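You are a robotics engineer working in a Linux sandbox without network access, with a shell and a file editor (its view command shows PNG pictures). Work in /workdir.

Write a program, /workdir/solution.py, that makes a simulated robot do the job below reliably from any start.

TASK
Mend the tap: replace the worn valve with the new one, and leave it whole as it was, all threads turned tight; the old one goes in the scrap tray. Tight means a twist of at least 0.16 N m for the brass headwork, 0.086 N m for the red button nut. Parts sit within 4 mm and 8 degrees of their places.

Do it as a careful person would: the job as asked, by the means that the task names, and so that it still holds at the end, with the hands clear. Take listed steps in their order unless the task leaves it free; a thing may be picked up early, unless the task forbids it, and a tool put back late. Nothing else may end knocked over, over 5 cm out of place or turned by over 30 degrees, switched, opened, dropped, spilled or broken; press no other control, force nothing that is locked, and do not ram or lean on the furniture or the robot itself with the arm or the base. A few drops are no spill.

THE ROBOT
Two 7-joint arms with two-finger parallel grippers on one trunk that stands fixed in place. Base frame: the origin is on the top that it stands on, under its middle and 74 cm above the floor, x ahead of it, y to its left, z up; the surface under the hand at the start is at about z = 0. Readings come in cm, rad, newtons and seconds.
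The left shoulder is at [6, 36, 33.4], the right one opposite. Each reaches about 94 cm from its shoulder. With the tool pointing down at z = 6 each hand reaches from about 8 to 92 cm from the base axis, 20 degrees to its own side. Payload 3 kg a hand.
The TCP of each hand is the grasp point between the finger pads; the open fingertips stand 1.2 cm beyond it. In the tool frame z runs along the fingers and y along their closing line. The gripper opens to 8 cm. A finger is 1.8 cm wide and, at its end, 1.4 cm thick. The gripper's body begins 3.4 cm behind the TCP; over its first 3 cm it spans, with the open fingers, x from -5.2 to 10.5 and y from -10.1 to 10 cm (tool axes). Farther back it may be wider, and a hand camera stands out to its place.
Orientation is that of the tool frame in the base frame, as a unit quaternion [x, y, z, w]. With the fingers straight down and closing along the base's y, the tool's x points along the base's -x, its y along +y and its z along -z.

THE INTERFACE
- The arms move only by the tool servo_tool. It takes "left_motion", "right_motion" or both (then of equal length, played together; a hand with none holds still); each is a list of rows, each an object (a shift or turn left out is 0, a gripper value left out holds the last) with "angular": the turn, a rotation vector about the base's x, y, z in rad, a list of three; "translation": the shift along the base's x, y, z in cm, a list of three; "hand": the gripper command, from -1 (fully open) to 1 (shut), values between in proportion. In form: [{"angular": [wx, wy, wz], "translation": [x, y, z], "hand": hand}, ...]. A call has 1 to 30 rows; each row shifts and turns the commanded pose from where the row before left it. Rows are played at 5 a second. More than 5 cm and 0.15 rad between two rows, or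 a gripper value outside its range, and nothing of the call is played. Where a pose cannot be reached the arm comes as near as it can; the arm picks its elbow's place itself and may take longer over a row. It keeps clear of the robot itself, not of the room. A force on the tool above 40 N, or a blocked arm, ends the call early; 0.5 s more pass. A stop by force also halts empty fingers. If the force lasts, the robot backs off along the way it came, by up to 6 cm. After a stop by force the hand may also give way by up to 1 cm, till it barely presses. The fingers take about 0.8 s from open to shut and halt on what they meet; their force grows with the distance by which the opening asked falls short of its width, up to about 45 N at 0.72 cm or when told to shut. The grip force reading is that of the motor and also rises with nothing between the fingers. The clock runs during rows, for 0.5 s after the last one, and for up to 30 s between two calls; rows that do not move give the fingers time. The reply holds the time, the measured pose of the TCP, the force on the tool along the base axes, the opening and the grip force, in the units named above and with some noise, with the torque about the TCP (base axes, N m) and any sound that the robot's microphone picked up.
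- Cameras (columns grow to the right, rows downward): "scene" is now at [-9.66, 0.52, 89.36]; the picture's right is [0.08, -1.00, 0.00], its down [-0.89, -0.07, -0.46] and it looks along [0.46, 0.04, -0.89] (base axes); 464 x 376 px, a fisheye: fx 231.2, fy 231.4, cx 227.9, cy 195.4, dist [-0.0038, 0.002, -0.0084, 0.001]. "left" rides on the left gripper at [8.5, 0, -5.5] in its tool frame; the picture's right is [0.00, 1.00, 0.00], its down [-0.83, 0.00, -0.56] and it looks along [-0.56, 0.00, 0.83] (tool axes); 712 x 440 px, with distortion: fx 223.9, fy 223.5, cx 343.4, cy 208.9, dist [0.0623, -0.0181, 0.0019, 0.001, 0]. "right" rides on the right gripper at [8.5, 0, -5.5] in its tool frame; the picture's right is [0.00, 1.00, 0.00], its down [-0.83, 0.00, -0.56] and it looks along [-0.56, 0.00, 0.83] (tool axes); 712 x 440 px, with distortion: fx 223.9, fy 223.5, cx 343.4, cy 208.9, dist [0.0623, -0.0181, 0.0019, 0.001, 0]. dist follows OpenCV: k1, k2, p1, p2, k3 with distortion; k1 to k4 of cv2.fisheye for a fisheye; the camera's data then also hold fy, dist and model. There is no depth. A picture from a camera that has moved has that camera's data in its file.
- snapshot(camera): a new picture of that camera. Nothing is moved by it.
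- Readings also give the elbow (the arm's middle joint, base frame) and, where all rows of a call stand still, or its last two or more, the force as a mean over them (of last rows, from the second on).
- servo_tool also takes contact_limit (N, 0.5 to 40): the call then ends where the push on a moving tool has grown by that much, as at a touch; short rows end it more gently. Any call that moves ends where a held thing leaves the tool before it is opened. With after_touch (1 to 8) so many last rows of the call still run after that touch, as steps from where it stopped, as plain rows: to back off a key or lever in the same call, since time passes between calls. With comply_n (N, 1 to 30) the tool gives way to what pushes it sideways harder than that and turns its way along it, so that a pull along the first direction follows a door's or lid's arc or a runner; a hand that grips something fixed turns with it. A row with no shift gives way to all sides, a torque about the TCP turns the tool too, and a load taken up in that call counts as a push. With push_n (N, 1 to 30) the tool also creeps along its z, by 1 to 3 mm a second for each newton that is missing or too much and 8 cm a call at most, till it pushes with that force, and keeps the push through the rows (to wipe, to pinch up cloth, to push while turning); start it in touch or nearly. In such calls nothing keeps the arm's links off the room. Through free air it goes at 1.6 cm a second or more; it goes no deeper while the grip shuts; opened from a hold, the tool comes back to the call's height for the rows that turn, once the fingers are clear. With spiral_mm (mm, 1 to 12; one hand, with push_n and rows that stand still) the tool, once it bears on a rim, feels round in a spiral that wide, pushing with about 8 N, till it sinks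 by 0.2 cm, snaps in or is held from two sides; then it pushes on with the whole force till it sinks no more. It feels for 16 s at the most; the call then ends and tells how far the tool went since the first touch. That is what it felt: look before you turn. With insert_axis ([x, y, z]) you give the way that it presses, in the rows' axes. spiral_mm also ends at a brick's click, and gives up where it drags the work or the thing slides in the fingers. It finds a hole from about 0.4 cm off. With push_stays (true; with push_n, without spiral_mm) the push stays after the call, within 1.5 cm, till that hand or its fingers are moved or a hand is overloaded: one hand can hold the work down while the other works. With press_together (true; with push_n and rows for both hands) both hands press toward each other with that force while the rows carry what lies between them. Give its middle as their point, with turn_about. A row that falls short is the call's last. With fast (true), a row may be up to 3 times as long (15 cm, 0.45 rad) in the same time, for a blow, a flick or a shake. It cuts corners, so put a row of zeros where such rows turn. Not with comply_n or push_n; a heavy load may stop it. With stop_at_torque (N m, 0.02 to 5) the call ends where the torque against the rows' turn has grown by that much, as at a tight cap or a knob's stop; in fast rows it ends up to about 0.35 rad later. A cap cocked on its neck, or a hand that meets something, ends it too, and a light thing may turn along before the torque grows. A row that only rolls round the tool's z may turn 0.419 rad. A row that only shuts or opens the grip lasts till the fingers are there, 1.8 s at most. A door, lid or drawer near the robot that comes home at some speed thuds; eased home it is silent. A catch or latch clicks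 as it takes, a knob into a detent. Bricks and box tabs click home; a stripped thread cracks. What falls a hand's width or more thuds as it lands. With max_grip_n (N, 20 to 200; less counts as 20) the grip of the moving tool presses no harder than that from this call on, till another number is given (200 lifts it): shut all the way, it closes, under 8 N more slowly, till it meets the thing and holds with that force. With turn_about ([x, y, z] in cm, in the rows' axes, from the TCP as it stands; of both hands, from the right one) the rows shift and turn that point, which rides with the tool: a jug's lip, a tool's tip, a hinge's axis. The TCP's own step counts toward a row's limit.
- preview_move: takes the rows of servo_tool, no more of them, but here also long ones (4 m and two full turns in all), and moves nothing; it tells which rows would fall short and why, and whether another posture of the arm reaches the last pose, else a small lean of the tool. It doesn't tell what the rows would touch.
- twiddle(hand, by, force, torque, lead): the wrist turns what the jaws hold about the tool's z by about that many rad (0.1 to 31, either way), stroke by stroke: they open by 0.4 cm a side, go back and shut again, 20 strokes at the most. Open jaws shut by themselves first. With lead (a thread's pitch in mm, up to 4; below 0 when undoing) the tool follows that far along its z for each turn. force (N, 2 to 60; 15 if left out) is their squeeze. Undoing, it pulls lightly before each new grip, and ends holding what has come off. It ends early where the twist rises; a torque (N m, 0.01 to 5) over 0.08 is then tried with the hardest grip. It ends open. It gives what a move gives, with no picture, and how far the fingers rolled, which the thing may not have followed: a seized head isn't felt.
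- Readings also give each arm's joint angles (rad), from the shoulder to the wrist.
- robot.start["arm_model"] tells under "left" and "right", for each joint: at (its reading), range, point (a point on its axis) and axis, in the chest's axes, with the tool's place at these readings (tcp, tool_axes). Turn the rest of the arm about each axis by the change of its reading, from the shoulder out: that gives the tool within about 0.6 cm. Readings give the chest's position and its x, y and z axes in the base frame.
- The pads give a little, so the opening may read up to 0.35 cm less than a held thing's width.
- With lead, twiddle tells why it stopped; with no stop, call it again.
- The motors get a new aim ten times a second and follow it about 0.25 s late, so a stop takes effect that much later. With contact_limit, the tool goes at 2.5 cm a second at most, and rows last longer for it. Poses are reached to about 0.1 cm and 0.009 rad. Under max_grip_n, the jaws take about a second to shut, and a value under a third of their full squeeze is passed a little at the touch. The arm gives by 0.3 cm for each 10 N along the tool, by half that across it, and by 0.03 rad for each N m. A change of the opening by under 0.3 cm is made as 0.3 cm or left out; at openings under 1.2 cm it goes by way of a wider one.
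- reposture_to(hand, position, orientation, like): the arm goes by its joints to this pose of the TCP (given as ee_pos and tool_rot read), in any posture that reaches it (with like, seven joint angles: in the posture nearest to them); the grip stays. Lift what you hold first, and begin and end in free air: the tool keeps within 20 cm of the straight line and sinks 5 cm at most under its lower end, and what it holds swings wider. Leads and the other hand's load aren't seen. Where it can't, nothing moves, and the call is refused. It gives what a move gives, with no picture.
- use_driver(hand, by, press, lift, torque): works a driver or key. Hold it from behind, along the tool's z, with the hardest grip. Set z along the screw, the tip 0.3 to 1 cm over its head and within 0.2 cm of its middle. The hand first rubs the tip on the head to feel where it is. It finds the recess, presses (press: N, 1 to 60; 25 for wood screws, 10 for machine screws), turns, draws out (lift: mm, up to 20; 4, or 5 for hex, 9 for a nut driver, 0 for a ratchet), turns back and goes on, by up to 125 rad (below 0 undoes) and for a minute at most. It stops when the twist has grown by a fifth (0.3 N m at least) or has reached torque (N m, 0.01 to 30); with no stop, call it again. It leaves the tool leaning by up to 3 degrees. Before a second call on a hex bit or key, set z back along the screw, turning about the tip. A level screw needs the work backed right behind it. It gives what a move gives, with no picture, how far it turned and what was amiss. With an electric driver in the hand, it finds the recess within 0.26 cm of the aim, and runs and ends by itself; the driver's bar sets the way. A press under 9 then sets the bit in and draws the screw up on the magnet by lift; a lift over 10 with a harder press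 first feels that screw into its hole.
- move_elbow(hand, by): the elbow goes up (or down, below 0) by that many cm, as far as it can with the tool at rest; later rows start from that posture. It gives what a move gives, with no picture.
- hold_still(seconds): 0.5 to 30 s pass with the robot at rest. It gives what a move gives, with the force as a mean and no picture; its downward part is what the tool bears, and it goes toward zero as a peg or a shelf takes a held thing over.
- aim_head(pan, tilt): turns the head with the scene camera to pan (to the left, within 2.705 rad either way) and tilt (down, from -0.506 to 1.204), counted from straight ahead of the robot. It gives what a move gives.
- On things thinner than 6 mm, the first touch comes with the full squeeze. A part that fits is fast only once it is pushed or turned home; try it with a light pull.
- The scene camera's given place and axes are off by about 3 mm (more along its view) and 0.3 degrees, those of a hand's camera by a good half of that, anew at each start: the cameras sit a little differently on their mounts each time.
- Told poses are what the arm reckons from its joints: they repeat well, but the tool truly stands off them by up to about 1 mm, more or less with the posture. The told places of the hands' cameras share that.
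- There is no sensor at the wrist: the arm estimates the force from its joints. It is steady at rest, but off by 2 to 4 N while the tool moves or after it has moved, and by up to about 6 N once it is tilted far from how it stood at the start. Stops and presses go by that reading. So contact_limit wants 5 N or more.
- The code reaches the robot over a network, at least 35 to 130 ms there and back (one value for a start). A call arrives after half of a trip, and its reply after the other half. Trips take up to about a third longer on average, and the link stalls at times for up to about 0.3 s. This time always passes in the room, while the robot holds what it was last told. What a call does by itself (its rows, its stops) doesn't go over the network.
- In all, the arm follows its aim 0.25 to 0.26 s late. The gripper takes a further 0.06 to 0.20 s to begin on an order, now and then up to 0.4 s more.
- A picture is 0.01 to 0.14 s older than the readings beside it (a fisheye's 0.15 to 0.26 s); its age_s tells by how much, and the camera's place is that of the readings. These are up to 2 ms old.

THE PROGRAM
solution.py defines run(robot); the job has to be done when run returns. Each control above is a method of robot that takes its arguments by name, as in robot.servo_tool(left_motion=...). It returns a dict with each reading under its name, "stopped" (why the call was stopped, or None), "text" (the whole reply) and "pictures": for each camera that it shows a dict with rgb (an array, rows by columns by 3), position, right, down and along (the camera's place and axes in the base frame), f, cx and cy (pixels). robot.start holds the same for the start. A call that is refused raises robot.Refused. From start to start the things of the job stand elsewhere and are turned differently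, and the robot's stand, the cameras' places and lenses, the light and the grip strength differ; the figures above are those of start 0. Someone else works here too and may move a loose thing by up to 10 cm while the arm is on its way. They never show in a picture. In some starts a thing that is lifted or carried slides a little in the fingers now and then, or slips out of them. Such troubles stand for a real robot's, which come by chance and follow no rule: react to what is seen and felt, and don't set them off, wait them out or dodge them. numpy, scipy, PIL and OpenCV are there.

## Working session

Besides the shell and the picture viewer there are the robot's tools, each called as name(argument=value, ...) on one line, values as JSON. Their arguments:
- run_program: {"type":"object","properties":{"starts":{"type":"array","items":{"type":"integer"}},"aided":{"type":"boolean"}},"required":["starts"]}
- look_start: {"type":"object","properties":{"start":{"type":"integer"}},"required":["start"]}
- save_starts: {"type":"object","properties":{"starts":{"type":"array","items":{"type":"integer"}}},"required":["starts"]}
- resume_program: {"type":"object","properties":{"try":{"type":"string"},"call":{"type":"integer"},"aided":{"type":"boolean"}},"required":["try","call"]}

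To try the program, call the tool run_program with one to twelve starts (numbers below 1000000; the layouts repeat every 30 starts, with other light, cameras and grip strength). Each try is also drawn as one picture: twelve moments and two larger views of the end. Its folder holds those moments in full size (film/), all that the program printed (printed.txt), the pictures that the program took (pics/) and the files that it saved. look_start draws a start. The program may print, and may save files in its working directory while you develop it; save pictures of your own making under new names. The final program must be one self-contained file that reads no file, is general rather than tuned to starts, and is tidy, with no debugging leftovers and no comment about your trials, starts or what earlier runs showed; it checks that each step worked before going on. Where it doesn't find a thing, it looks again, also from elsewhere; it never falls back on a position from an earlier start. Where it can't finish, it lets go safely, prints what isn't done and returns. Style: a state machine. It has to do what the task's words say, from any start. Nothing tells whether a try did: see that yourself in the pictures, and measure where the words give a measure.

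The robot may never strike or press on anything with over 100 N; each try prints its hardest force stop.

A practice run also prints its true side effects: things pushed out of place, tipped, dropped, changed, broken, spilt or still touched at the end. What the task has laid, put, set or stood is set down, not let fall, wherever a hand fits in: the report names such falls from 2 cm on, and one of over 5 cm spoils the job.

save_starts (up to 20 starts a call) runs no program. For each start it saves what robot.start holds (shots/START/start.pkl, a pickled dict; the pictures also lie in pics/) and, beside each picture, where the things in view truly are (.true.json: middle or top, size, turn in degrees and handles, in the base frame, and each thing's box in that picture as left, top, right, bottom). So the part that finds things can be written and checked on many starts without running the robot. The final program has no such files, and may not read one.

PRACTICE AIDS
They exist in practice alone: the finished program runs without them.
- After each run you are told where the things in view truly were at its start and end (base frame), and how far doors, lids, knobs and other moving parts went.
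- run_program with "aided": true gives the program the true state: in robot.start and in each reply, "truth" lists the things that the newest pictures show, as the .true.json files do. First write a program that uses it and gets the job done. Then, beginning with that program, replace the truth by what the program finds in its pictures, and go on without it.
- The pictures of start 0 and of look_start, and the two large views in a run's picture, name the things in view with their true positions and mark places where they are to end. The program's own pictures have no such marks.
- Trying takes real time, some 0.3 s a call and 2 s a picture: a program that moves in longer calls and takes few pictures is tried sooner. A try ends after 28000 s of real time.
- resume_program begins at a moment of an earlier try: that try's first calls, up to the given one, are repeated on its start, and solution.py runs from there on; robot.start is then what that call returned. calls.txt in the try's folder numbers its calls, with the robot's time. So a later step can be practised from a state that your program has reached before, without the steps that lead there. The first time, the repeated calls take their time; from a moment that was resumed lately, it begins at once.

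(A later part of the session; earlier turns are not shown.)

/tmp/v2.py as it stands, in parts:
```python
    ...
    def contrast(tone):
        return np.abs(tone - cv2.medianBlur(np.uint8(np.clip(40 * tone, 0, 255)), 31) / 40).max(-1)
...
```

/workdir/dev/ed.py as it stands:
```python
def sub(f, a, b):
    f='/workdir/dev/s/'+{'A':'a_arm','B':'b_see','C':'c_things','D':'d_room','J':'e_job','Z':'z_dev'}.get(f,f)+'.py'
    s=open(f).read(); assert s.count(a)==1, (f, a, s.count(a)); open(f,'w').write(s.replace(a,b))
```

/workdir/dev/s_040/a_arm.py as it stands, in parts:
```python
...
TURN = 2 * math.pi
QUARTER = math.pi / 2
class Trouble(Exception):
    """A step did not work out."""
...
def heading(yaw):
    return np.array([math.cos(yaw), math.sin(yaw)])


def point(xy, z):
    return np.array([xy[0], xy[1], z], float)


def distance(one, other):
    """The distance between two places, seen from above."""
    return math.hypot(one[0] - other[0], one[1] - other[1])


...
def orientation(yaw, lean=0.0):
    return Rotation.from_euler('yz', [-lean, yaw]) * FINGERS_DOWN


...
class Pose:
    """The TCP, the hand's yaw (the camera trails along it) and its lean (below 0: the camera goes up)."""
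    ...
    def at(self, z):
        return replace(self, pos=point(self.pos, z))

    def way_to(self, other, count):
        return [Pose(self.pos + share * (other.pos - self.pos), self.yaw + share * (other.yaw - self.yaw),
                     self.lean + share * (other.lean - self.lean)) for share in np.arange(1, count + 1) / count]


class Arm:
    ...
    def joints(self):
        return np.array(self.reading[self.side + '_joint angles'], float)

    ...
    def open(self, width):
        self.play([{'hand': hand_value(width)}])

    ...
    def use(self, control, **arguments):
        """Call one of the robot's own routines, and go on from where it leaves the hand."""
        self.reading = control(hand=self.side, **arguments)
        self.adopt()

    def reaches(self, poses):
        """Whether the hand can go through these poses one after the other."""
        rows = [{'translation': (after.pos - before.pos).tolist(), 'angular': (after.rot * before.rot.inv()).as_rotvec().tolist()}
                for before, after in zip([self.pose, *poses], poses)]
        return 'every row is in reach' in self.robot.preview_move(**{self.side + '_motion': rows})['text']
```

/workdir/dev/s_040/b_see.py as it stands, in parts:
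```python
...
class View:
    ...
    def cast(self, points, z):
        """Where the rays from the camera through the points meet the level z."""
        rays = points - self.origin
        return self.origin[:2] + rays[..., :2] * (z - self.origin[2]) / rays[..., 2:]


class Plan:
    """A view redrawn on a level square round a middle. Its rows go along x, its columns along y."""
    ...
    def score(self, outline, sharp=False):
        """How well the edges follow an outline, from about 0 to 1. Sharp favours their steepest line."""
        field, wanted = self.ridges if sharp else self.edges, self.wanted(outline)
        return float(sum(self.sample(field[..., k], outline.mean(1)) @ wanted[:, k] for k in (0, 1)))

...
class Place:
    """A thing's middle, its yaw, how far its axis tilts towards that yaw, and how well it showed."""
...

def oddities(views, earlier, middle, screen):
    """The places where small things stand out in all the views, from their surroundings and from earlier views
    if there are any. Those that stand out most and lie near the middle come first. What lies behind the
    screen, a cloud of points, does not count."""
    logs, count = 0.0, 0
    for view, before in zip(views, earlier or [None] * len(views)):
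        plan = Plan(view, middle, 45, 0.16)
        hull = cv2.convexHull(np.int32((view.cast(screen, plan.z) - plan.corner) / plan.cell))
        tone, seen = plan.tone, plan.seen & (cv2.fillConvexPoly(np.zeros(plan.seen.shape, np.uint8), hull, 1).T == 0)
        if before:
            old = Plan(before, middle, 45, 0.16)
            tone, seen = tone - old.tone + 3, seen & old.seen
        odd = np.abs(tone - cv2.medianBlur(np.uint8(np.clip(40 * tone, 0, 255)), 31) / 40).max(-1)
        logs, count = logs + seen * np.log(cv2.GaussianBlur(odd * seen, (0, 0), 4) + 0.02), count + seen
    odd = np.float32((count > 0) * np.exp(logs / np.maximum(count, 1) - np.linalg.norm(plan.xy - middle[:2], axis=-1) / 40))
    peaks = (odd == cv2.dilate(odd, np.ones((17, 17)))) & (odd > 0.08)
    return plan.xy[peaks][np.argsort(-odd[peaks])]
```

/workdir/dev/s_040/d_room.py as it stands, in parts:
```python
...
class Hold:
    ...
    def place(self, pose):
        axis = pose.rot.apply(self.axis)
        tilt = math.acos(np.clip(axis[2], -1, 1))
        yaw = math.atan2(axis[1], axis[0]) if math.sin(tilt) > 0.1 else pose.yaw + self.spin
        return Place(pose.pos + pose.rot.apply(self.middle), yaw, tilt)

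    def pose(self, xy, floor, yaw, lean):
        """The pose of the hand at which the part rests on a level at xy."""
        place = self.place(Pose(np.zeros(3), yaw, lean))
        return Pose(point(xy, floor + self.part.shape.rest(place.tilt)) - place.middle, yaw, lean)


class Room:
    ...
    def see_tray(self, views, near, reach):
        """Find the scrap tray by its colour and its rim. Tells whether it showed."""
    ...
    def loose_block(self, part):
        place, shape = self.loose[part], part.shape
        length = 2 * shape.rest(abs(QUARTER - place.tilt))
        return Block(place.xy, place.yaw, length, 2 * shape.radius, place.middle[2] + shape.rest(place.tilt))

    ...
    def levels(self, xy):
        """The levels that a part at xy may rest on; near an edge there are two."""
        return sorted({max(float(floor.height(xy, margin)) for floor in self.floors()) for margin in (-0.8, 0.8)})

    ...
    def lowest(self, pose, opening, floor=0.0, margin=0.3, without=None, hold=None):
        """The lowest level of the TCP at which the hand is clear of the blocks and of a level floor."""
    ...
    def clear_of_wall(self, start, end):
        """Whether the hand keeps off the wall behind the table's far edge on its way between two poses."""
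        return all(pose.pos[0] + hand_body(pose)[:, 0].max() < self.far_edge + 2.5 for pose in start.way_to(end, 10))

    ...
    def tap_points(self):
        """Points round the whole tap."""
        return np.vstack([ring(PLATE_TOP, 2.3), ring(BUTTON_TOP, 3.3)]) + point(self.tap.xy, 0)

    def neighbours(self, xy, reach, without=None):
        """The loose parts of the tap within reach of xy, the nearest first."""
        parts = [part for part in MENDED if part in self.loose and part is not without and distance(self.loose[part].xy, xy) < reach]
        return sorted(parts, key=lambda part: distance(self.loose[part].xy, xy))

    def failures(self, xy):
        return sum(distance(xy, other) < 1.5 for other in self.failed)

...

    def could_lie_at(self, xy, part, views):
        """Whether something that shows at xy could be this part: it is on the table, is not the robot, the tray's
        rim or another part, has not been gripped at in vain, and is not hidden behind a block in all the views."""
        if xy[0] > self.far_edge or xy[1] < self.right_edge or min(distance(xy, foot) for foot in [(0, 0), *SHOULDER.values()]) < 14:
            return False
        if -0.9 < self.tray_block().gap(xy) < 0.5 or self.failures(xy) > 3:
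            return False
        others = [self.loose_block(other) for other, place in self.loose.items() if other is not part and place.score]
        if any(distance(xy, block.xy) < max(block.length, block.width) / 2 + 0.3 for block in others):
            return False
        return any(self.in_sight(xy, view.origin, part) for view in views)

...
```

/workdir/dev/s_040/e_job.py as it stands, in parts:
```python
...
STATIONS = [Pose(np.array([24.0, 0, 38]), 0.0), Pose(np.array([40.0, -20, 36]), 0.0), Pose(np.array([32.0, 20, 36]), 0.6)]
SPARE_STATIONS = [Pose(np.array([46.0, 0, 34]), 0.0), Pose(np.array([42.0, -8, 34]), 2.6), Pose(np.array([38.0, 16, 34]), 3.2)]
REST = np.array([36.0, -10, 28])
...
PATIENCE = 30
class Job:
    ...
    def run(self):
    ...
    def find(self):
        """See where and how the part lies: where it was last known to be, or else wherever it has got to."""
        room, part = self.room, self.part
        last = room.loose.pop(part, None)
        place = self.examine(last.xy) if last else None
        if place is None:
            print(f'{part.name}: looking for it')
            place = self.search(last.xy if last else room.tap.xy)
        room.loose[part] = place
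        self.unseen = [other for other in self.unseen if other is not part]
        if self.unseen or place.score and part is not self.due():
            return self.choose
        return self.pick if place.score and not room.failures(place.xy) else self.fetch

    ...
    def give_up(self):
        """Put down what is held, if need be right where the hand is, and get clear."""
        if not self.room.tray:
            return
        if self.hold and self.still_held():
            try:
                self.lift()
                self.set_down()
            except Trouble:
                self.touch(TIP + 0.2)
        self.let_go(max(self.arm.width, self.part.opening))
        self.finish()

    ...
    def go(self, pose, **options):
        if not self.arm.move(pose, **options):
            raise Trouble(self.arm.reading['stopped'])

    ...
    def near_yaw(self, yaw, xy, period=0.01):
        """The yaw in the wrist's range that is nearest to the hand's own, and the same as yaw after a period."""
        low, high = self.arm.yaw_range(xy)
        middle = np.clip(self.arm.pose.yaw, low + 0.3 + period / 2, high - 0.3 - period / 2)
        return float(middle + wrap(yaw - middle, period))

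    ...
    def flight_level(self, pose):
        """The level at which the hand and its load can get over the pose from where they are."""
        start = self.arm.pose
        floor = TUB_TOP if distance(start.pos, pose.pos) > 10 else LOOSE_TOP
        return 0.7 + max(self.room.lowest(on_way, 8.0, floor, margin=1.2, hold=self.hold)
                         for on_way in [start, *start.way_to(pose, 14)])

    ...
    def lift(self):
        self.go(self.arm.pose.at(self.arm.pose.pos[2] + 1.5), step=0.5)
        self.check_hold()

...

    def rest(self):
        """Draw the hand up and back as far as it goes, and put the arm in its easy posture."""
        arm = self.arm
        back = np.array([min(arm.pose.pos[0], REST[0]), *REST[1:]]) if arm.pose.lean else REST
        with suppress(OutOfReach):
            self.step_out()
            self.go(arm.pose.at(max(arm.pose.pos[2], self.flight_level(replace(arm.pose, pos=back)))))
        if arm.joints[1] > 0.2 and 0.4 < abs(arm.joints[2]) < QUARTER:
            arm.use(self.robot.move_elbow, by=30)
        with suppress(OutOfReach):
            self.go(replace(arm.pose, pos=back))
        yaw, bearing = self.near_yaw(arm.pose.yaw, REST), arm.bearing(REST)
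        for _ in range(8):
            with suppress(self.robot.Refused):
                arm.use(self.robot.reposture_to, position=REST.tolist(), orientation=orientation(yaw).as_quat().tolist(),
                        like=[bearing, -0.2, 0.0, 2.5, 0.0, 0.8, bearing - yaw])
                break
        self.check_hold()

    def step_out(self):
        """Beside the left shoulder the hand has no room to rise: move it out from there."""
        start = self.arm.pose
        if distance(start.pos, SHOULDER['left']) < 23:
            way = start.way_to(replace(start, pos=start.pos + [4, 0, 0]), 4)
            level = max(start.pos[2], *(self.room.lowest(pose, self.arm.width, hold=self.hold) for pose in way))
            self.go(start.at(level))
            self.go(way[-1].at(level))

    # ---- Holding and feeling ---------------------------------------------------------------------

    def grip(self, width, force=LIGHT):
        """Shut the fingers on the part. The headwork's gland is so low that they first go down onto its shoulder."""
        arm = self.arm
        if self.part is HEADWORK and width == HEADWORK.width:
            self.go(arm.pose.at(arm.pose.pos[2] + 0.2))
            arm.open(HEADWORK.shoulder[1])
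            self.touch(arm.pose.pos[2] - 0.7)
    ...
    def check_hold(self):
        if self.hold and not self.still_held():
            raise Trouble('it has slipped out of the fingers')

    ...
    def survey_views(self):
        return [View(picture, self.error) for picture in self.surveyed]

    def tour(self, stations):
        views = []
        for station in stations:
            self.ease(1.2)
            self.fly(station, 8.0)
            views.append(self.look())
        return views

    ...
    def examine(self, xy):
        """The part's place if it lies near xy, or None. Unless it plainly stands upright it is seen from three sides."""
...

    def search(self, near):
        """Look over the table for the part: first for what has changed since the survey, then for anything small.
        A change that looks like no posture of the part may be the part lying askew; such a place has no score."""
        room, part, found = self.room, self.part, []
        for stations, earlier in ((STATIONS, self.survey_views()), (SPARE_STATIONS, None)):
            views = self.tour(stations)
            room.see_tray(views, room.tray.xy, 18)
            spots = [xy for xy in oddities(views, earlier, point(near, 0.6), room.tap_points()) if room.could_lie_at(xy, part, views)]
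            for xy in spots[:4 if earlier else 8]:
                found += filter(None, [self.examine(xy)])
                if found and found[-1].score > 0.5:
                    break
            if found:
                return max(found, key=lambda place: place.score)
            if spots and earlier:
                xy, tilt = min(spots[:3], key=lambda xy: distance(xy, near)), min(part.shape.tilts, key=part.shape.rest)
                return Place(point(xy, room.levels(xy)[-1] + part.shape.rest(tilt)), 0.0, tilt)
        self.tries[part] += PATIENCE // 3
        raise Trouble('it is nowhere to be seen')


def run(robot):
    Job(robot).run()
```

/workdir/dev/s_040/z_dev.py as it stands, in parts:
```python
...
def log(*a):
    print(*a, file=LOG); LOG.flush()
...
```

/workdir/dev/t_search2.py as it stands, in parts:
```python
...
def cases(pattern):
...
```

```bash
cd /workdir; cat > /tmp/v7.py <<'E'
exec(open('/workdir/dev/t_search2.py').read())
def odd2(views, earlier, middle, screen, mode):
    logs, count = 0.0, 0
    def stand(tone, seen):
        odd = np.abs(tone - cv2.medianBlur(np.uint8(np.clip(40 * tone, 0, 255)), 31) / 40).max(-1)
        return odd * seen
    for view, before in zip(views, earlier):
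        plan = Plan(view, middle, 45, 0.16)
        hull = cv2.convexHull(np.int32((view.cast(screen, plan.z) - plan.corner) / plan.cell))
        seen = plan.seen & (cv2.fillConvexPoly(np.zeros(plan.seen.shape, np.uint8), hull, 1).T == 0)
        old = Plan(before, middle, 45, 0.16); seen = seen & old.seen
        odd = stand(plan.tone - old.tone + 3, seen)
        if mode == 1: odd = np.minimum(odd, stand(plan.tone, seen))
        if mode == 2: odd = np.minimum(odd, 1.5*stand(plan.tone, seen))
        logs, count = logs + seen * np.log(cv2.GaussianBlur(odd, (0, 0), 4) + 0.02), count + seen
    odd = np.float32((count > 0) * np.exp(logs / np.maximum(count, 1) - np.linalg.norm(plan.xy - middle[:2], axis=-1) / 40))
    peaks = (odd == cv2.dilate(odd, np.ones((17, 17)))) & (odd > 0.06)
    o = np.argsort(-odd[peaks]); return plan.xy[peaks][o], odd[peaks][o]
def one(a):
    c,room,part,views,earlier,t=a
    near=t+np.random.default_rng(1).normal(0,4,2); row=[]
    for p in room.loose.values(): p.score=1
    for mode in (0,1,2):
        xy,v=odd2(views,earlier,point(near,0.6),room.tap_points(),mode)
        ok=[room.could_lie_at(x,part,views) for x in xy]; xy,v=xy[ok],v[ok]
        hit=[distance(x,t)<3.2 for x in xy]
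        row.append('%.2f | %s'%(max(v[hit],default=0), ' '.join('%.2f'%x for x in v[~np.array(hit,bool)][:3])))
    return '%-12s %-8s '%(c['run'],c['key'])+''.join('%-25s'%r for r in row)
todo=[];seen=set()
for pat in ('029*','030*','031*','033*','040*'):
    for a in cases(pat):
        k=(a[0]['run'],a[0]['key'],round(a[5][0]/3),round(a[5][1]/3))
        if k not in seen: seen.add(k); todo.append(a)
for a in todo: print(one(a))
E
timeout 570 python3 /tmp/v7.py
```

```text
029_start36  nut      0.41 | 0.39 0.39 0.06    0.40 | 0.38 0.06         0.41 | 0.39 0.08 0.06    
030_start31  handle   0.30 | 0.08 0.06         0.29 | 0.08 0.06         0.30 | 0.08 0.06         
030_start31  collar   0.66 | 0.07              0.62 | 0.06              0.66 | 0.06              
030_start31  headwork 0.67 |                   0.66 |                   0.67 |                   
030_start37  collar   0.63 |                   0.63 |                   0.63 |                   
030_start37  cover    0.00 | 0.46              0.00 | 0.45              0.00 | 0.46              
030_start38  handle   0.30 |                   0.29 |                   0.30 |                   
030_start38  collar   0.66 | 0.06              0.66 |                   0.66 | 0.06              
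030_start38  cover    0.53 | 0.06              0.52 | 0.36 0.30 0.26    0.53 | 0.37 0.34         
030_start38  headwork 0.72 | 0.57 0.46 0.46    0.72 | 0.16 0.07         0.72 | 0.10              
030_start42  collar   0.52 |                   0.52 |                   0.52 |                   
030_start42  cover    0.45 |                   0.43 |                   0.45 |                   
030_start42  headwork 1.00 | 0.07 0.07         0.92 |                   0.98 | 0.06              
030_start47  handle   0.38 |                   0.37 |                   0.38 |                   
030_start47  collar   0.54 |                   0.53 |                   0.54 |                   
030_start47  cover    0.36 | 0.20              0.35 | 0.19              0.36 | 0.19              
030_start47  headwork 0.96 | 0.20              0.76 | 0.19              0.94 | 0.19 0.17         
031_start31  collar   0.48 | 0.06              0.47 |                   0.48 |                   
031_start31  headwork 0.78 | 0.08 0.07         0.76 | 0.08 0.07         0.78 | 0.08 0.07         
031_start34  cover    0.00 |                   0.00 |                   0.00 |                   
031_start37  handle   0.29 |                   0.28 |                   0.29 |                   
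031_start38  valve    0.77 | 0.06              0.74 | 0.06              0.77 | 0.06              
031_start42  handle   0.43 |                   0.40 |                   0.43 |                   
031_start53  cover    0.15 |                   0.14 |                   0.15 |                   
031_start53  valve    0.72 | 0.67 0.07         0.69 | 0.65 0.12 0.11    0.71 | 0.67 0.13 0.11    
031_start53  cover    0.15 | 0.32 0.15         0.14 | 0.31              0.15 | 0.32              
033_start43  valve    0.72 | 0.40 0.07         0.70 | 0.38 0.07         0.72 | 0.40 0.07         
033_start60  nut      0.28 | 0.14 0.10 0.09    0.24 | 0.11 0.09 0.08    0.27 | 0.12 0.09 0.08    
033_start60  cover    0.56 | 0.07 0.06 0.06    0.55 | 0.07 0.06         0.56 | 0.07 0.06         
033_start60  valve    0.67 | 0.09 0.07 0.06    0.66 | 0.07 0.07         0.67 | 0.08 0.07         
033_start60  cover    0.39 | 0.39 0.16         0.38 | 0.38              0.39 | 0.39              
033_start60  cover    0.40 | 0.54 0.12 0.10    0.39 | 0.52 0.11 0.10    0.40 | 0.54 0.11 0.10    
033_start61  handle   0.31 | 0.07 0.07         0.31 |                   0.31 | 0.06              
033_start61  valve    0.69 | 0.44 0.06         0.67 | 0.43              0.69 | 0.44              
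033_start61  headwork 0.72 | 0.55              0.70 | 0.53              0.72 | 0.55              
033_start62  handle   0.30 | 0.06              0.27 |                   0.30 |                   
033_start62  collar   0.39 | 0.06              0.34 |                   0.38 |                   
033_start63  handle   0.34 |                   0.34 |                   0.34 |                   
033_start63  headwork 0.62 | 0.45 0.43 0.06    0.57 | 0.42 0.10         0.61 | 0.43 0.12         
033_start64  headwork 0.75 |                   0.74 |                   0.75 |                   
033_start64  headwork 0.89 | 0.45              0.89 | 0.42              0.89 | 0.45              
033_start65  valve    0.65 | 0.49 0.08 0.08    0.64 | 0.47 0.07         0.65 | 0.48 0.08 0.08    
033_start65  nut      0.44 | 0.48 0.28 0.07    0.43 | 0.47 0.07 0.06    0.44 | 0.48 0.07 0.06    
033_start66  cover    0.47 |                   0.47 |                   0.47 |                   
033_start66  valve    0.86 | 0.08              0.77 | 0.07              0.85 | 0.08              
033_start66  valve    0.68 | 0.67 0.57 0.51    0.00 | 0.46              0.00 | 0.46              
040_start64  headwork 0.34 |                   0.32 |                   0.34 |                   
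040_start64  headwork 0.67 | 0.56              0.66 | 0.53              0.67 | 0.56              
040_start64  collar   0.82 | 0.50 0.37         0.81 | 0.50 0.35         0.82 | 0.50 0.37         
040_start64  cover    0.49 | 0.56 0.06         0.48 | 0.53 0.06         0.49 | 0.56 0.06         
040_start64  cover    0.35 | 0.50              0.35 | 0.47              0.35 | 0.50              
040_start71  valve    0.75 | 0.42 0.08 0.08    0.73 | 0.42 0.08 0.06    0.75 | 0.42 0.08 0.08    
040_start71  headwork 0.81 | 0.56 0.33         0.80 | 0.55              0.81 | 0.56              
040_start71  handle   0.00 | 0.86 0.62 0.31    0.00 | 0.85 0.60         0.00 | 0.86 0.62         
040_start72  cover    0.43 |                   0.42 |                   0.43 |                   
040_start72  cover    0.61 | 0.51 0.35 0.07    0.59 | 0.50              0.61 | 0.72 0.51 0.06    
040_start73  valve    0.65 |                   0.63 |                   0.65 |                   
040_start73  cover    0.51 | 0.47 0.32 0.06    0.49 | 0.31              0.51 | 0.32 0.08         
040_start73  handle   0.32 | 0.50 0.35 0.07    0.32 | 0.34 0.07 0.06    0.32 | 0.35 0.08 0.07    
040_start73  nut      0.30 | 0.52 0.36         0.30 | 0.51              0.30 | 0.52 0.06         
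040_start74  nut      0.22 |                   0.21 |                   0.22 |                   
040_start74  headwork 0.66 | 0.07              0.65 |                   0.66 |                   
040_start74  headwork 0.77 | 0.45 0.07         0.76 | 0.44              0.77 | 0.45              
040_start74  nut      0.00 | 0.53 0.37         0.00 | 0.35 0.07         0.00 | 0.37 0.09         
040_start74  nut      0.34 | 0.50 0.39 0.39    0.24 | 0.37 0.34 0.34    0.25 | 0.39 0.37 0.37    
040_start75  cover    0.25 | 0.06              0.23 |                   0.25 |                   
040_start75  headwork 0.79 | 0.06              0.79 |                   0.79 | 0.06              
```

```bash
cd /workdir; python3 - <<'E'
exec(open('/workdir/dev/ed.py').read())
sub('B','''        tone, seen = plan.tone, plan.seen & (cv2.fillConvexPoly(np.zeros(plan.seen.shape, np.uint8), hull, 1).T == 0)
        if before:
            old = Plan(before, middle, 45, 0.16)
            tone, seen = tone - old.tone + 3, seen & old.seen
        odd = np.abs(tone - cv2.medianBlur(np.uint8(np.clip(40 * tone, 0, 255)), 31) / 40).max(-1)
''','''        odd, seen = contrast(plan.tone), plan.seen & (cv2.fillConvexPoly(np.zeros(plan.seen.shape, np.uint8), hull, 1).T == 0)
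        if before:
            old = Plan(before, middle, 45, 0.16)
            odd, seen = np.minimum(odd, contrast(plan.tone - old.tone + 3)), seen & old.seen
''')
sub('B','''def oddities(''','''def contrast(tone):
    """How much each cell of a plan differs from its surroundings."""
    return np.abs(tone - cv2.medianBlur(np.uint8(np.clip(40 * tone, 0, 255)), 31) / 40).max(-1)


def oddities(''')
sub('D','''    def could_lie_at(self, xy, part, views):
        """Whether something that shows at xy could be this part: it is on the table, is not the robot, the tray's
        rim or another part, has not been gripped at in vain, and is not hidden behind a block in all the views."""
''','''    def parts_at(self, xy, without):
        """The parts that were last recognised or laid at xy."""
        blocks = {part: self.loose_block(part) for part, place in self.loose.items() if place.score and part is not without}
        return [part for part, block in blocks.items() if distance(xy, block.xy) < max(block.length, block.width) / 2 + 0.3]

    def could_lie_at(self, xy, part, views):
        """Whether something that shows at xy could be this part: it is on the table, is not the robot, the tray's
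        rim or a part as large, has not been gripped at in vain, and is not hidden behind a block in all the views."""
''')
sub('D','''        others = [self.loose_block(other) for other, place in self.loose.items() if other is not part and place.score]
        if any(distance(xy, block.xy) < max(block.length, block.width) / 2 + 0.3 for block in others):
            return False
''','''        if any(other.shape.span >= part.shape.span for other in self.parts_at(xy, part)):
            return False
''')
s=open('/workdir/dev/s/e_job.py').read()
a=s.index('    def search(self, near):'); b=s.index('\n\ndef run(robot):')
s=s[:a]+'''    def search(self, near):
        """Look over the table for the part: first for what has changed since the survey, then for anything small.
        A change that looks like no posture of the part may be the part lying askew; such a place has no score."""
        room, part, found, suspects = self.room, self.part, [], []
        for stations, earlier in ((STATIONS, self.survey_views()), (SPARE_STATIONS, None)):
            views = self.tour(stations)
            room.see_tray(views, room.tray.xy, 18)
            spots = [xy for xy in oddities(views, earlier, point(near, 0.6), room.tap_points()) if room.could_lie_at(xy, part, views)]
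            strange = [xy for xy in spots if not room.parts_at(xy, part)]
            for xy in strange[:4] + [xy for xy in spots if room.parts_at(xy, part)][:3] if earlier else strange[:8]:
                found += filter(None, [self.examine(xy)])
                if found and found[-1].score > 0.5:
                    break
            if found:
                return max(found, key=lambda place: place.score)
            suspects += strange[:3] if earlier else []
            if not all(map(room.failures, suspects)):
                break
        if not suspects:
            self.tries[part] += PATIENCE // 3
            raise Trouble('it is nowhere to be seen')
        xy, tilt = min(suspects, key=lambda xy: 10 * room.failures(xy) + distance(xy, near)), min(part.shape.tilts, key=part.shape.rest)
        return Place(point(xy, room.levels(xy)[-1] + part.shape.rest(tilt)), 0.0, tilt)
'''+s[b:]
open('/workdir/dev/s/e_job.py','w').write(s)
sub('J','''            place = self.search(last.xy if last else room.tap.xy)
''','''            place = self.search(last.xy if last else room.tap.xy)
            self.unseen += room.neighbours(place.xy, 9) if place.score else []
''')
sub('J','''        self.lift()
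        with suppress(OutOfReach):
            self.step_out()
''','''        self.lift()
''')
s=open('/workdir/dev/s/e_job.py').read()
a=s.index('    def rest(self):'); b=s.index('    # ---- Holding and feeling')
s=s[:a]+'''    def rest(self):
        """Draw the hand up and back, and put the arm in its easy posture."""
        arm = self.arm
        back = np.array([min(arm.pose.pos[0], REST[0]), *REST[1:]]) if arm.pose.lean else REST
        while arm.pose.pos[2] < (level := self.flight_level(replace(arm.pose, pos=back))):
            self.climb(level + 0.1)
        if arm.joints[1] > 0.2 and 0.4 < abs(arm.joints[2]) < QUARTER:
            arm.use(self.robot.move_elbow, by=30)
        with suppress(OutOfReach):
            self.go(replace(arm.pose, pos=back))
        yaw, bearing = self.near_yaw(arm.pose.yaw, REST), arm.bearing(REST)
        for _ in range(8):
            with suppress(self.robot.Refused):
                arm.use(self.robot.reposture_to, position=REST.tolist(), orientation=orientation(yaw).as_quat().tolist(),
                        like=[bearing, -0.2, 0.0, 2.5, 0.0, 0.8, bearing - yaw])
                break
        self.check_hold()

    def climb(self, level):
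        """Rise to a level: straight up, or first a little aside where the robot itself is in the way."""
        arm, start = self.arm, self.arm.pose
        for far, turn, side in product((0, 3, 6), (0, -0.7, 0.7), np.arange(8) * TURN / 8):
            aside = Pose(start.pos + point(far * heading(-side), 0), start.yaw + turn, start.lean)
            low = start.pos[2]
            if far or turn:
                low = max(low, *(self.room.lowest(pose, arm.width, hold=self.hold) for pose in start.way_to(aside, 5)))
            way = [start.at(low), aside.at(low), aside.at(max(low, level))][0 if far or turn else 2:]
            if (far or not side) and (aside.pos[0] <= start.pos[0] or self.room.clear_of_wall(start, aside)) and arm.reaches(way):
                return [self.go(pose) for pose in way]
        raise OutOfReach

'''+s[b:]
open('/workdir/dev/s/e_job.py','w').write(s)
E
```

```text
(no output)
```

```bash
cd /workdir; wc -l dev/s/*.py; cat dev/mk2.sh; cat dev/s/a_arm.py
```

```text
  184 dev/s/a_arm.py
  168 dev/s/b_see.py
  185 dev/s/c_things.py
  229 dev/s/d_room.py
  750 dev/s/e_job.py
   44 dev/s/x1.py
   31 dev/s/x2.py
   32 dev/s/x3.py
   46 dev/s/x4.py
   80 dev/s/z_dev.py
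 1749 total
#!/bin/bash
cd /workdir/dev/s; cat a_arm.py b_see.py c_things.py d_room.py e_job.py "$@" > /workdir/solution.py; python3 -m py_compile /workdir/solution.py && wc -l /workdir/solution.py
"""Mends the tap with the right hand: strips it, puts the worn valve in the scrap tray, and builds
it up again round the new valve. Lengths are in cm, angles in rad, all in the base frame."""

import math
from collections import Counter
from contextlib import suppress
from dataclasses import dataclass, replace
from itertools import product, tee

import cv2
import numpy as np
from scipy.ndimage import map_coordinates
from scipy.optimize import least_squares, minimize
from scipy.spatial.transform import Rotation

TURN = 2 * math.pi
QUARTER = math.pi / 2


class Trouble(Exception):
    """A step did not work out."""


class OutOfReach(Trouble):
    """The hand cannot get to a pose."""

    def __str__(self):
        return 'the hand cannot get there'


def wrap(angle, period=TURN):
    return (angle + period / 2) % period - period / 2


def heading(yaw):
    return np.array([math.cos(yaw), math.sin(yaw)])


def point(xy, z):
    return np.array([xy[0], xy[1], z], float)


def distance(one, other):
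    """The distance between two places, seen from above."""
    return math.hypot(one[0] - other[0], one[1] - other[1])


# --------------------------------------------------------------------------------------------------
# The arm
# --------------------------------------------------------------------------------------------------

SHOULDER = {'left': np.array([6.0, 36.0]), 'right': np.array([6.0, -36.0])}
FINGERS_DOWN = Rotation.from_quat([0, 1, 0, 0])
TIP = 1.2
CAMERA = np.array([8.5, 0, -5.5])


def orientation(yaw, lean=0.0):
    return Rotation.from_euler('yz', [-lean, yaw]) * FINGERS_DOWN


def hand_value(opening):
    return float(np.clip(1 - opening / 4, -1, 1))


@dataclass
class Pose:
    """The TCP, the hand's yaw (the camera trails along it) and its lean (below 0: the camera goes up)."""
    pos: np.ndarray
    yaw: float
    lean: float = 0.0

    @property
    def rot(self):
        return orientation(self.yaw, self.lean)

    def at(self, z):
        return replace(self, pos=point(self.pos, z))

    def way_to(self, other, count):
        return [Pose(self.pos + share * (other.pos - self.pos), self.yaw + share * (other.yaw - self.yaw),
                     self.lean + share * (other.lean - self.lean)) for share in np.arange(1, count + 1) / count]


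class Arm:
    """Moves one hand, and keeps track of the pose that it was last told."""

    def __init__(self, robot, side):
        self.robot, self.side, self.reading = robot, side, robot.start
        self.adopt()

    @property
    def measured(self):
        return np.array(self.reading[self.side + '_ee_pos'], float)

    @property
    def width(self):
        return float(self.reading[self.side + '_grip_width'])

    @property
    def joints(self):
        return np.array(self.reading[self.side + '_joint angles'], float)

    @property
    def measured_rot(self):
        return Rotation.from_quat(self.reading[self.side + '_tool_rot'])

    def bearing(self, xy):
        away = xy[:2] - SHOULDER[self.side]
        return math.atan2(away[1], away[0])

    def yaw_range(self, xy):
        """The yaws that the right wrist can take with the hand over xy."""
        return self.bearing(xy) - 1.75, self.bearing(xy) + 3.25

    def adopt(self):
        """Take the measured pose as the one that was told."""
        self.rot = self.measured_rot
        _, closing, along = self.rot.as_matrix().T
        rough = self.bearing(self.measured) + self.joints[6] * (1 if self.side == 'left' else -1)
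        yaw = rough + wrap(math.atan2(-closing[0], closing[1]) - rough)
        lean = math.atan2(along[:2] @ heading(yaw), -along[2])
        self.pose = Pose(self.measured, yaw, lean if abs(lean) > 0.04 else 0.0)

    def play(self, rows, **options):
        self.reading = self.robot.servo_tool(**{self.side + '_motion': rows}, **options)
        if self.reading['stopped']:
            self.adopt()
        return not self.reading['stopped']

    def follow(self, aim, count, rolling=False, width=None, **options):
        """Play evenly spaced rows to a pose, each rounded so that the rounding does not add up."""
        start, start_rot, way = self.pose, self.rot, self.pose.way_to(aim, count)
        if count > 30:
            return self.follow(way[29], 30, rolling, width, **options) and self.follow(aim, count - 30, rolling, **options)
        rows, at, rot = [], start.pos, start_rot
        askew = (start_rot * start.rot.inv()).as_rotvec()
        for pose, share in zip(way, np.linspace(1, 0, count + 1)[1:]):
            if rolling:
                wanted = start_rot * Rotation.from_euler('z', start.yaw - pose.yaw)
            else:
                wanted = Rotation.from_rotvec(share * askew) * pose.rot
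            shift, turn = np.round(pose.pos - at, 2), np.round((wanted * rot.inv()).as_rotvec(), 3)
            rows.append({'translation': shift.tolist(), 'angular': turn.tolist()})
            at, rot = at + shift, Rotation.from_rotvec(turn) * rot
        if width is not None:
            rows[0]['hand'] = hand_value(width)
        if not self.play(rows, **options):
            if 'contact_limit' in options:
                self.pose, self.rot = start.at(self.measured[2]), start_rot
            return False
        self.pose, self.rot = replace(aim, pos=point(at, self.measured[2]) if 'push_n' in options else at), rot
        if np.linalg.norm(self.measured - self.pose.pos) > 1.0 or (self.measured_rot * rot.inv()).magnitude() > 0.1:
            self.adopt()
            raise OutOfReach
        return True

    def move(self, aim, step=3.5, **options):
        """Go straight to a pose. Tells whether nothing stopped the hand."""
        turn = math.hypot(aim.yaw - self.pose.yaw, aim.lean - self.pose.lean) + (self.pose.rot * self.rot.inv()).magnitude()
        count = max(1, math.ceil(np.linalg.norm(aim.pos - self.pose.pos) / step), math.ceil(turn / 0.135))
        return self.follow(aim, count, **options)

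    def roll(self, yaw, rise=0.0, step=0.4, **options):
        """Turn the upright hand about its own axis. Tells whether nothing stopped it."""
        count = max(1, math.ceil(abs(yaw - self.pose.yaw) / step))
        return self.follow(Pose(self.pose.pos + [0, 0, rise], yaw), count, rolling=True, **options)

    def open(self, width):
        self.play([{'hand': hand_value(width)}])

    def shut(self, force):
        self.play([{'hand': 1.0}], max_grip_n=force)

    def use(self, control, **arguments):
        """Call one of the robot's own routines, and go on from where it leaves the hand."""
        self.reading = control(hand=self.side, **arguments)
        self.adopt()

    def reaches(self, poses):
        """Whether the hand can go through these poses one after the other."""
        rows = [{'translation': (after.pos - before.pos).tolist(), 'angular': (after.rot * before.rot.inv()).as_rotvec().tolist()}
                for before, after in zip([self.pose, *poses], poses)]
        return 'every row is in reach' in self.robot.preview_move(**{self.side + '_motion': rows})['text']
```

```bash
cd /workdir; cat dev/s/b_see.py
```

```text
# --------------------------------------------------------------------------------------------------
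# Seeing. A picture of the hand camera is redrawn as the plan of a level plane. Things are found by
# laying the outline that they would have on the edges in that plan.
# --------------------------------------------------------------------------------------------------

class View:
    """A picture of the hand camera, put right by the error of the camera's told place.

    The error is a shift and a turn in the camera's own axes, then a shift along the base's x and y."""

    def __init__(self, picture, error):
        self.picture = picture
        told = np.array([picture['right'], picture['down'], picture['along']], float).T
        self.origin = np.asarray(picture['position'], float) + told @ error[:3] + point(error[6:], 0)
        self.axes = told @ Rotation.from_rotvec(error[3:6]).as_matrix()

    def pixels(self, points):
        """Where points show in the picture, and whether they do so clear of the fingers."""
        picture = self.picture
        k1, k2, p1, p2, k3 = picture['dist']
        local = (points - self.origin) @ self.axes
        depth = np.maximum(local[..., 2], 1e-3)
        x, y = local[..., 0] / depth, local[..., 1] / depth
        square = np.minimum(x * x + y * y, 4.0)
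        gain = 1 + square * (k1 + square * (k2 + square * k3))
        u = picture['cx'] + picture['f'] * (x * gain + 2 * p1 * x * y + p2 * (square + 2 * x * x))
        v = picture['cy'] + picture['fy'] * (y * gain + 2 * p2 * x * y + p1 * (square + 2 * y * y))
        rows, columns = picture['rgb'].shape[:2]
        return u, v, (square < 3.3) & (y < 0.24) & (u > 1) & (u < columns - 2) & (v > 1) & (v < rows - 2)

    def cast(self, points, z):
        """Where the rays from the camera through the points meet the level z."""
        rays = points - self.origin
        return self.origin[:2] + rays[..., :2] * (z - self.origin[2]) / rays[..., 2:]


class Plan:
    """A view redrawn on a level square round a middle. Its rows go along x, its columns along y."""

    def __init__(self, view, middle, half, cell):
        self.view, self.z, self.cell, self.corner = view, middle[2], cell, middle[:2] - half
        steps = np.arange(round(2 * half / cell) + 1) * cell
        self.xy = self.corner + np.stack(np.meshgrid(steps, steps, indexing='ij'), -1)
        points = np.dstack([self.xy, np.full(self.xy.shape[:2], self.z)])
        u, v, self.seen = view.pixels(points)
        cells_a_pixel = np.linalg.norm(points - view.origin, axis=-1) / view.picture['f'] / cell
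        blur = max(0.7, 0.5 / cells_a_pixel[len(steps) // 2, len(steps) // 2])
        smooth = cv2.GaussianBlur(np.asarray(view.picture['rgb'], np.float32), (0, 0), blur)
        rgb = cv2.remap(smooth, np.float32(u), np.float32(v), cv2.INTER_CUBIC, borderMode=cv2.BORDER_REPLICATE)
        self.tone = np.log(rgb.clip(0, 255) + 12)
        scale = np.float32(np.maximum(cells_a_pixel, 1) * self.seen / 8)[..., None]
        along_x, along_y = (cv2.Sobel(self.tone, cv2.CV_32F, *order) * scale for order in ((0, 1), (1, 0)))
        self.steepness = np.sqrt(np.mean(along_x ** 2 + along_y ** 2, -1))
        slopes = np.dstack([np.mean(along_x ** 2 - along_y ** 2, -1), np.mean(2 * along_x * along_y, -1)])
        self.edges, self.ridges = (slopes / (self.steepness ** 2 + full ** 2)[..., None] for full in (0.03, 0.15))

    def tint(self, mix):
        """A mix of red over green and green over blue, which does not change with the brightness."""
        return np.float32(-np.diff(self.tone, axis=-1) @ mix * self.seen)

    def sample(self, field, points):
        """The values of a field on this plan where the points show."""
        return map_coordinates(field, ((self.view.cast(points, self.z) - self.corner) / self.cell).T, order=1)

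    def wanted(self, outline):
        """The edge value that each stroke of an outline calls for, weighted by its length."""
        run = np.diff(self.view.cast(outline, self.z), axis=1)[:, 0]
        length, doubled = np.linalg.norm(run, axis=1), 2 * np.arctan2(run[:, 1], run[:, 0])
        return -np.stack([np.cos(doubled), np.sin(doubled)], 1) * (length / length.sum())[:, None]

    def score(self, outline, sharp=False):
        """How well the edges follow an outline, from about 0 to 1. Sharp favours their steepest line."""
        field, wanted = self.ridges if sharp else self.edges, self.wanted(outline)
        return float(sum(self.sample(field[..., k], outline.mean(1)) @ wanted[:, k] for k in (0, 1)))

    def slide(self, outline, cells):
        """The scores of an outline shifted by up to so many cells either way."""
        places = np.round((self.view.cast(outline.mean(1), self.z) - self.corner) / self.cell).astype(int)
        low, size = places.min(0), np.ptp(places, axis=0) + 1
        stencil = np.zeros((*size, 2), np.float32)
        np.add.at(stencil, tuple((places - low).T), self.wanted(outline))
        crop = np.float32([[1, 0, cells - low[1]], [0, 1, cells - low[0]]])
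        window = cv2.warpAffine(self.edges, crop, tuple(int(n) for n in size[::-1] + 2 * cells))
        return cv2.matchTemplate(window, stencil, cv2.TM_CCORR)


RED, ORANGE, BRASS = (1.0, -1.5), (1.0, 0.3), (-1.2, 1.0)


@dataclass
class Place:
    """A thing's middle, its yaw, how far its axis tilts towards that yaw, and how well it showed."""
    middle: np.ndarray
    yaw: float = 0.0
    tilt: float = 0.0
    score: float = 0.0

    @property
    def xy(self):
        return self.middle[:2]

    @property
    def rot(self):
        return Rotation.from_euler('yz', [self.tilt, self.yaw])

    def put(self, points):
        """Points given in the thing's own axes, in the base frame."""
        return points @ self.rot.as_matrix().T + self.middle


def match(plans, shape, guess, reach, yaws=(0.0,)):
    """Where within reach of a guess, and at which of the yaws, a shape lies best on the edges."""
    cell = plans[0].cell
    cells, place = math.ceil(reach / cell), replace(guess, score=-math.inf)
    for yaw in yaws:
        scores = sum(plan.slide(shape.outline(replace(guess, yaw=yaw), plan.view.origin), cells) for plan in plans)
        if scores.max() > place.score:
            shift = (np.array(np.unravel_index(scores.argmax(), scores.shape)) - cells) * cell
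            place = Place(guess.middle + point(shift, 0), yaw, guess.tilt, scores.max())

    def fit(change, sharp=True):
        moved = Place(place.middle + point(change, 0), change[2])
        return np.mean([plan.score(moved.put(outline), sharp) for plan, outline in zip(plans, outlines)])

    simplex = np.vstack([np.zeros(3), np.diag([2 * cell, 2 * cell, 0.04])])
    for _ in range(2):
        outlines = [shape.outline(place, plan.view.origin) - place.middle for plan in plans]
        best = minimize(lambda change: -fit(change), simplex[0], method='Nelder-Mead',
                        options={'initial_simplex': simplex, 'xatol': 0.005, 'fatol': 0.002}).x
        place = Place(place.middle + point(best, 0), place.yaw + best[2], place.tilt, fit(best, False))
    return place


def locate(views, shape, guess, reach, yaws=(0.0,), cell=0.25):
    """Match a shape in views."""
    return match([Plan(view, guess.middle, reach + shape.span, cell) for view in views], shape, guess, reach, yaws)


def patch(views, mix, middle, half, size, allowed=lambda xy: True):
    """The middle of the patch of that size in which the views show most of a tint, and how much that is."""
    plans = [Plan(view, middle, half, size / 9) for view in views]
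    votes = sum(cv2.GaussianBlur(plan.tint(mix).clip(0, 1), (0, 0), 2.5) for plan in plans) * allowed(plans[0].xy)
    return point(plans[0].xy.reshape(-1, 2)[votes.argmax()], middle[2]), votes.max()


def contrast(tone):
    """How much each cell of a plan differs from its surroundings."""
    return np.abs(tone - cv2.medianBlur(np.uint8(np.clip(40 * tone, 0, 255)), 31) / 40).max(-1)


def oddities(views, earlier, middle, screen):
    """The places where small things stand out in all the views, from their surroundings and from earlier views
    if there are any. Those that stand out most and lie near the middle come first. What lies behind the
    screen, a cloud of points, does not count."""
    logs, count = 0.0, 0
    for view, before in zip(views, earlier or [None] * len(views)):
        plan = Plan(view, middle, 45, 0.16)
        hull = cv2.convexHull(np.int32((view.cast(screen, plan.z) - plan.corner) / plan.cell))
        odd, seen = contrast(plan.tone), plan.seen & (cv2.fillConvexPoly(np.zeros(plan.seen.shape, np.uint8), hull, 1).T == 0)
        if before:
            old = Plan(before, middle, 45, 0.16)
            odd, seen = np.minimum(odd, contrast(plan.tone - old.tone + 3)), seen & old.seen
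        logs, count = logs + seen * np.log(cv2.GaussianBlur(odd * seen, (0, 0), 4) + 0.02), count + seen
    odd = np.float32((count > 0) * np.exp(logs / np.maximum(count, 1) - np.linalg.norm(plan.xy - middle[:2], axis=-1) / 40))
    peaks = (odd == cv2.dilate(odd, np.ones((17, 17)))) & (odd > 0.08)
    return plan.xy[peaks][np.argsort(-odd[peaks])]
```

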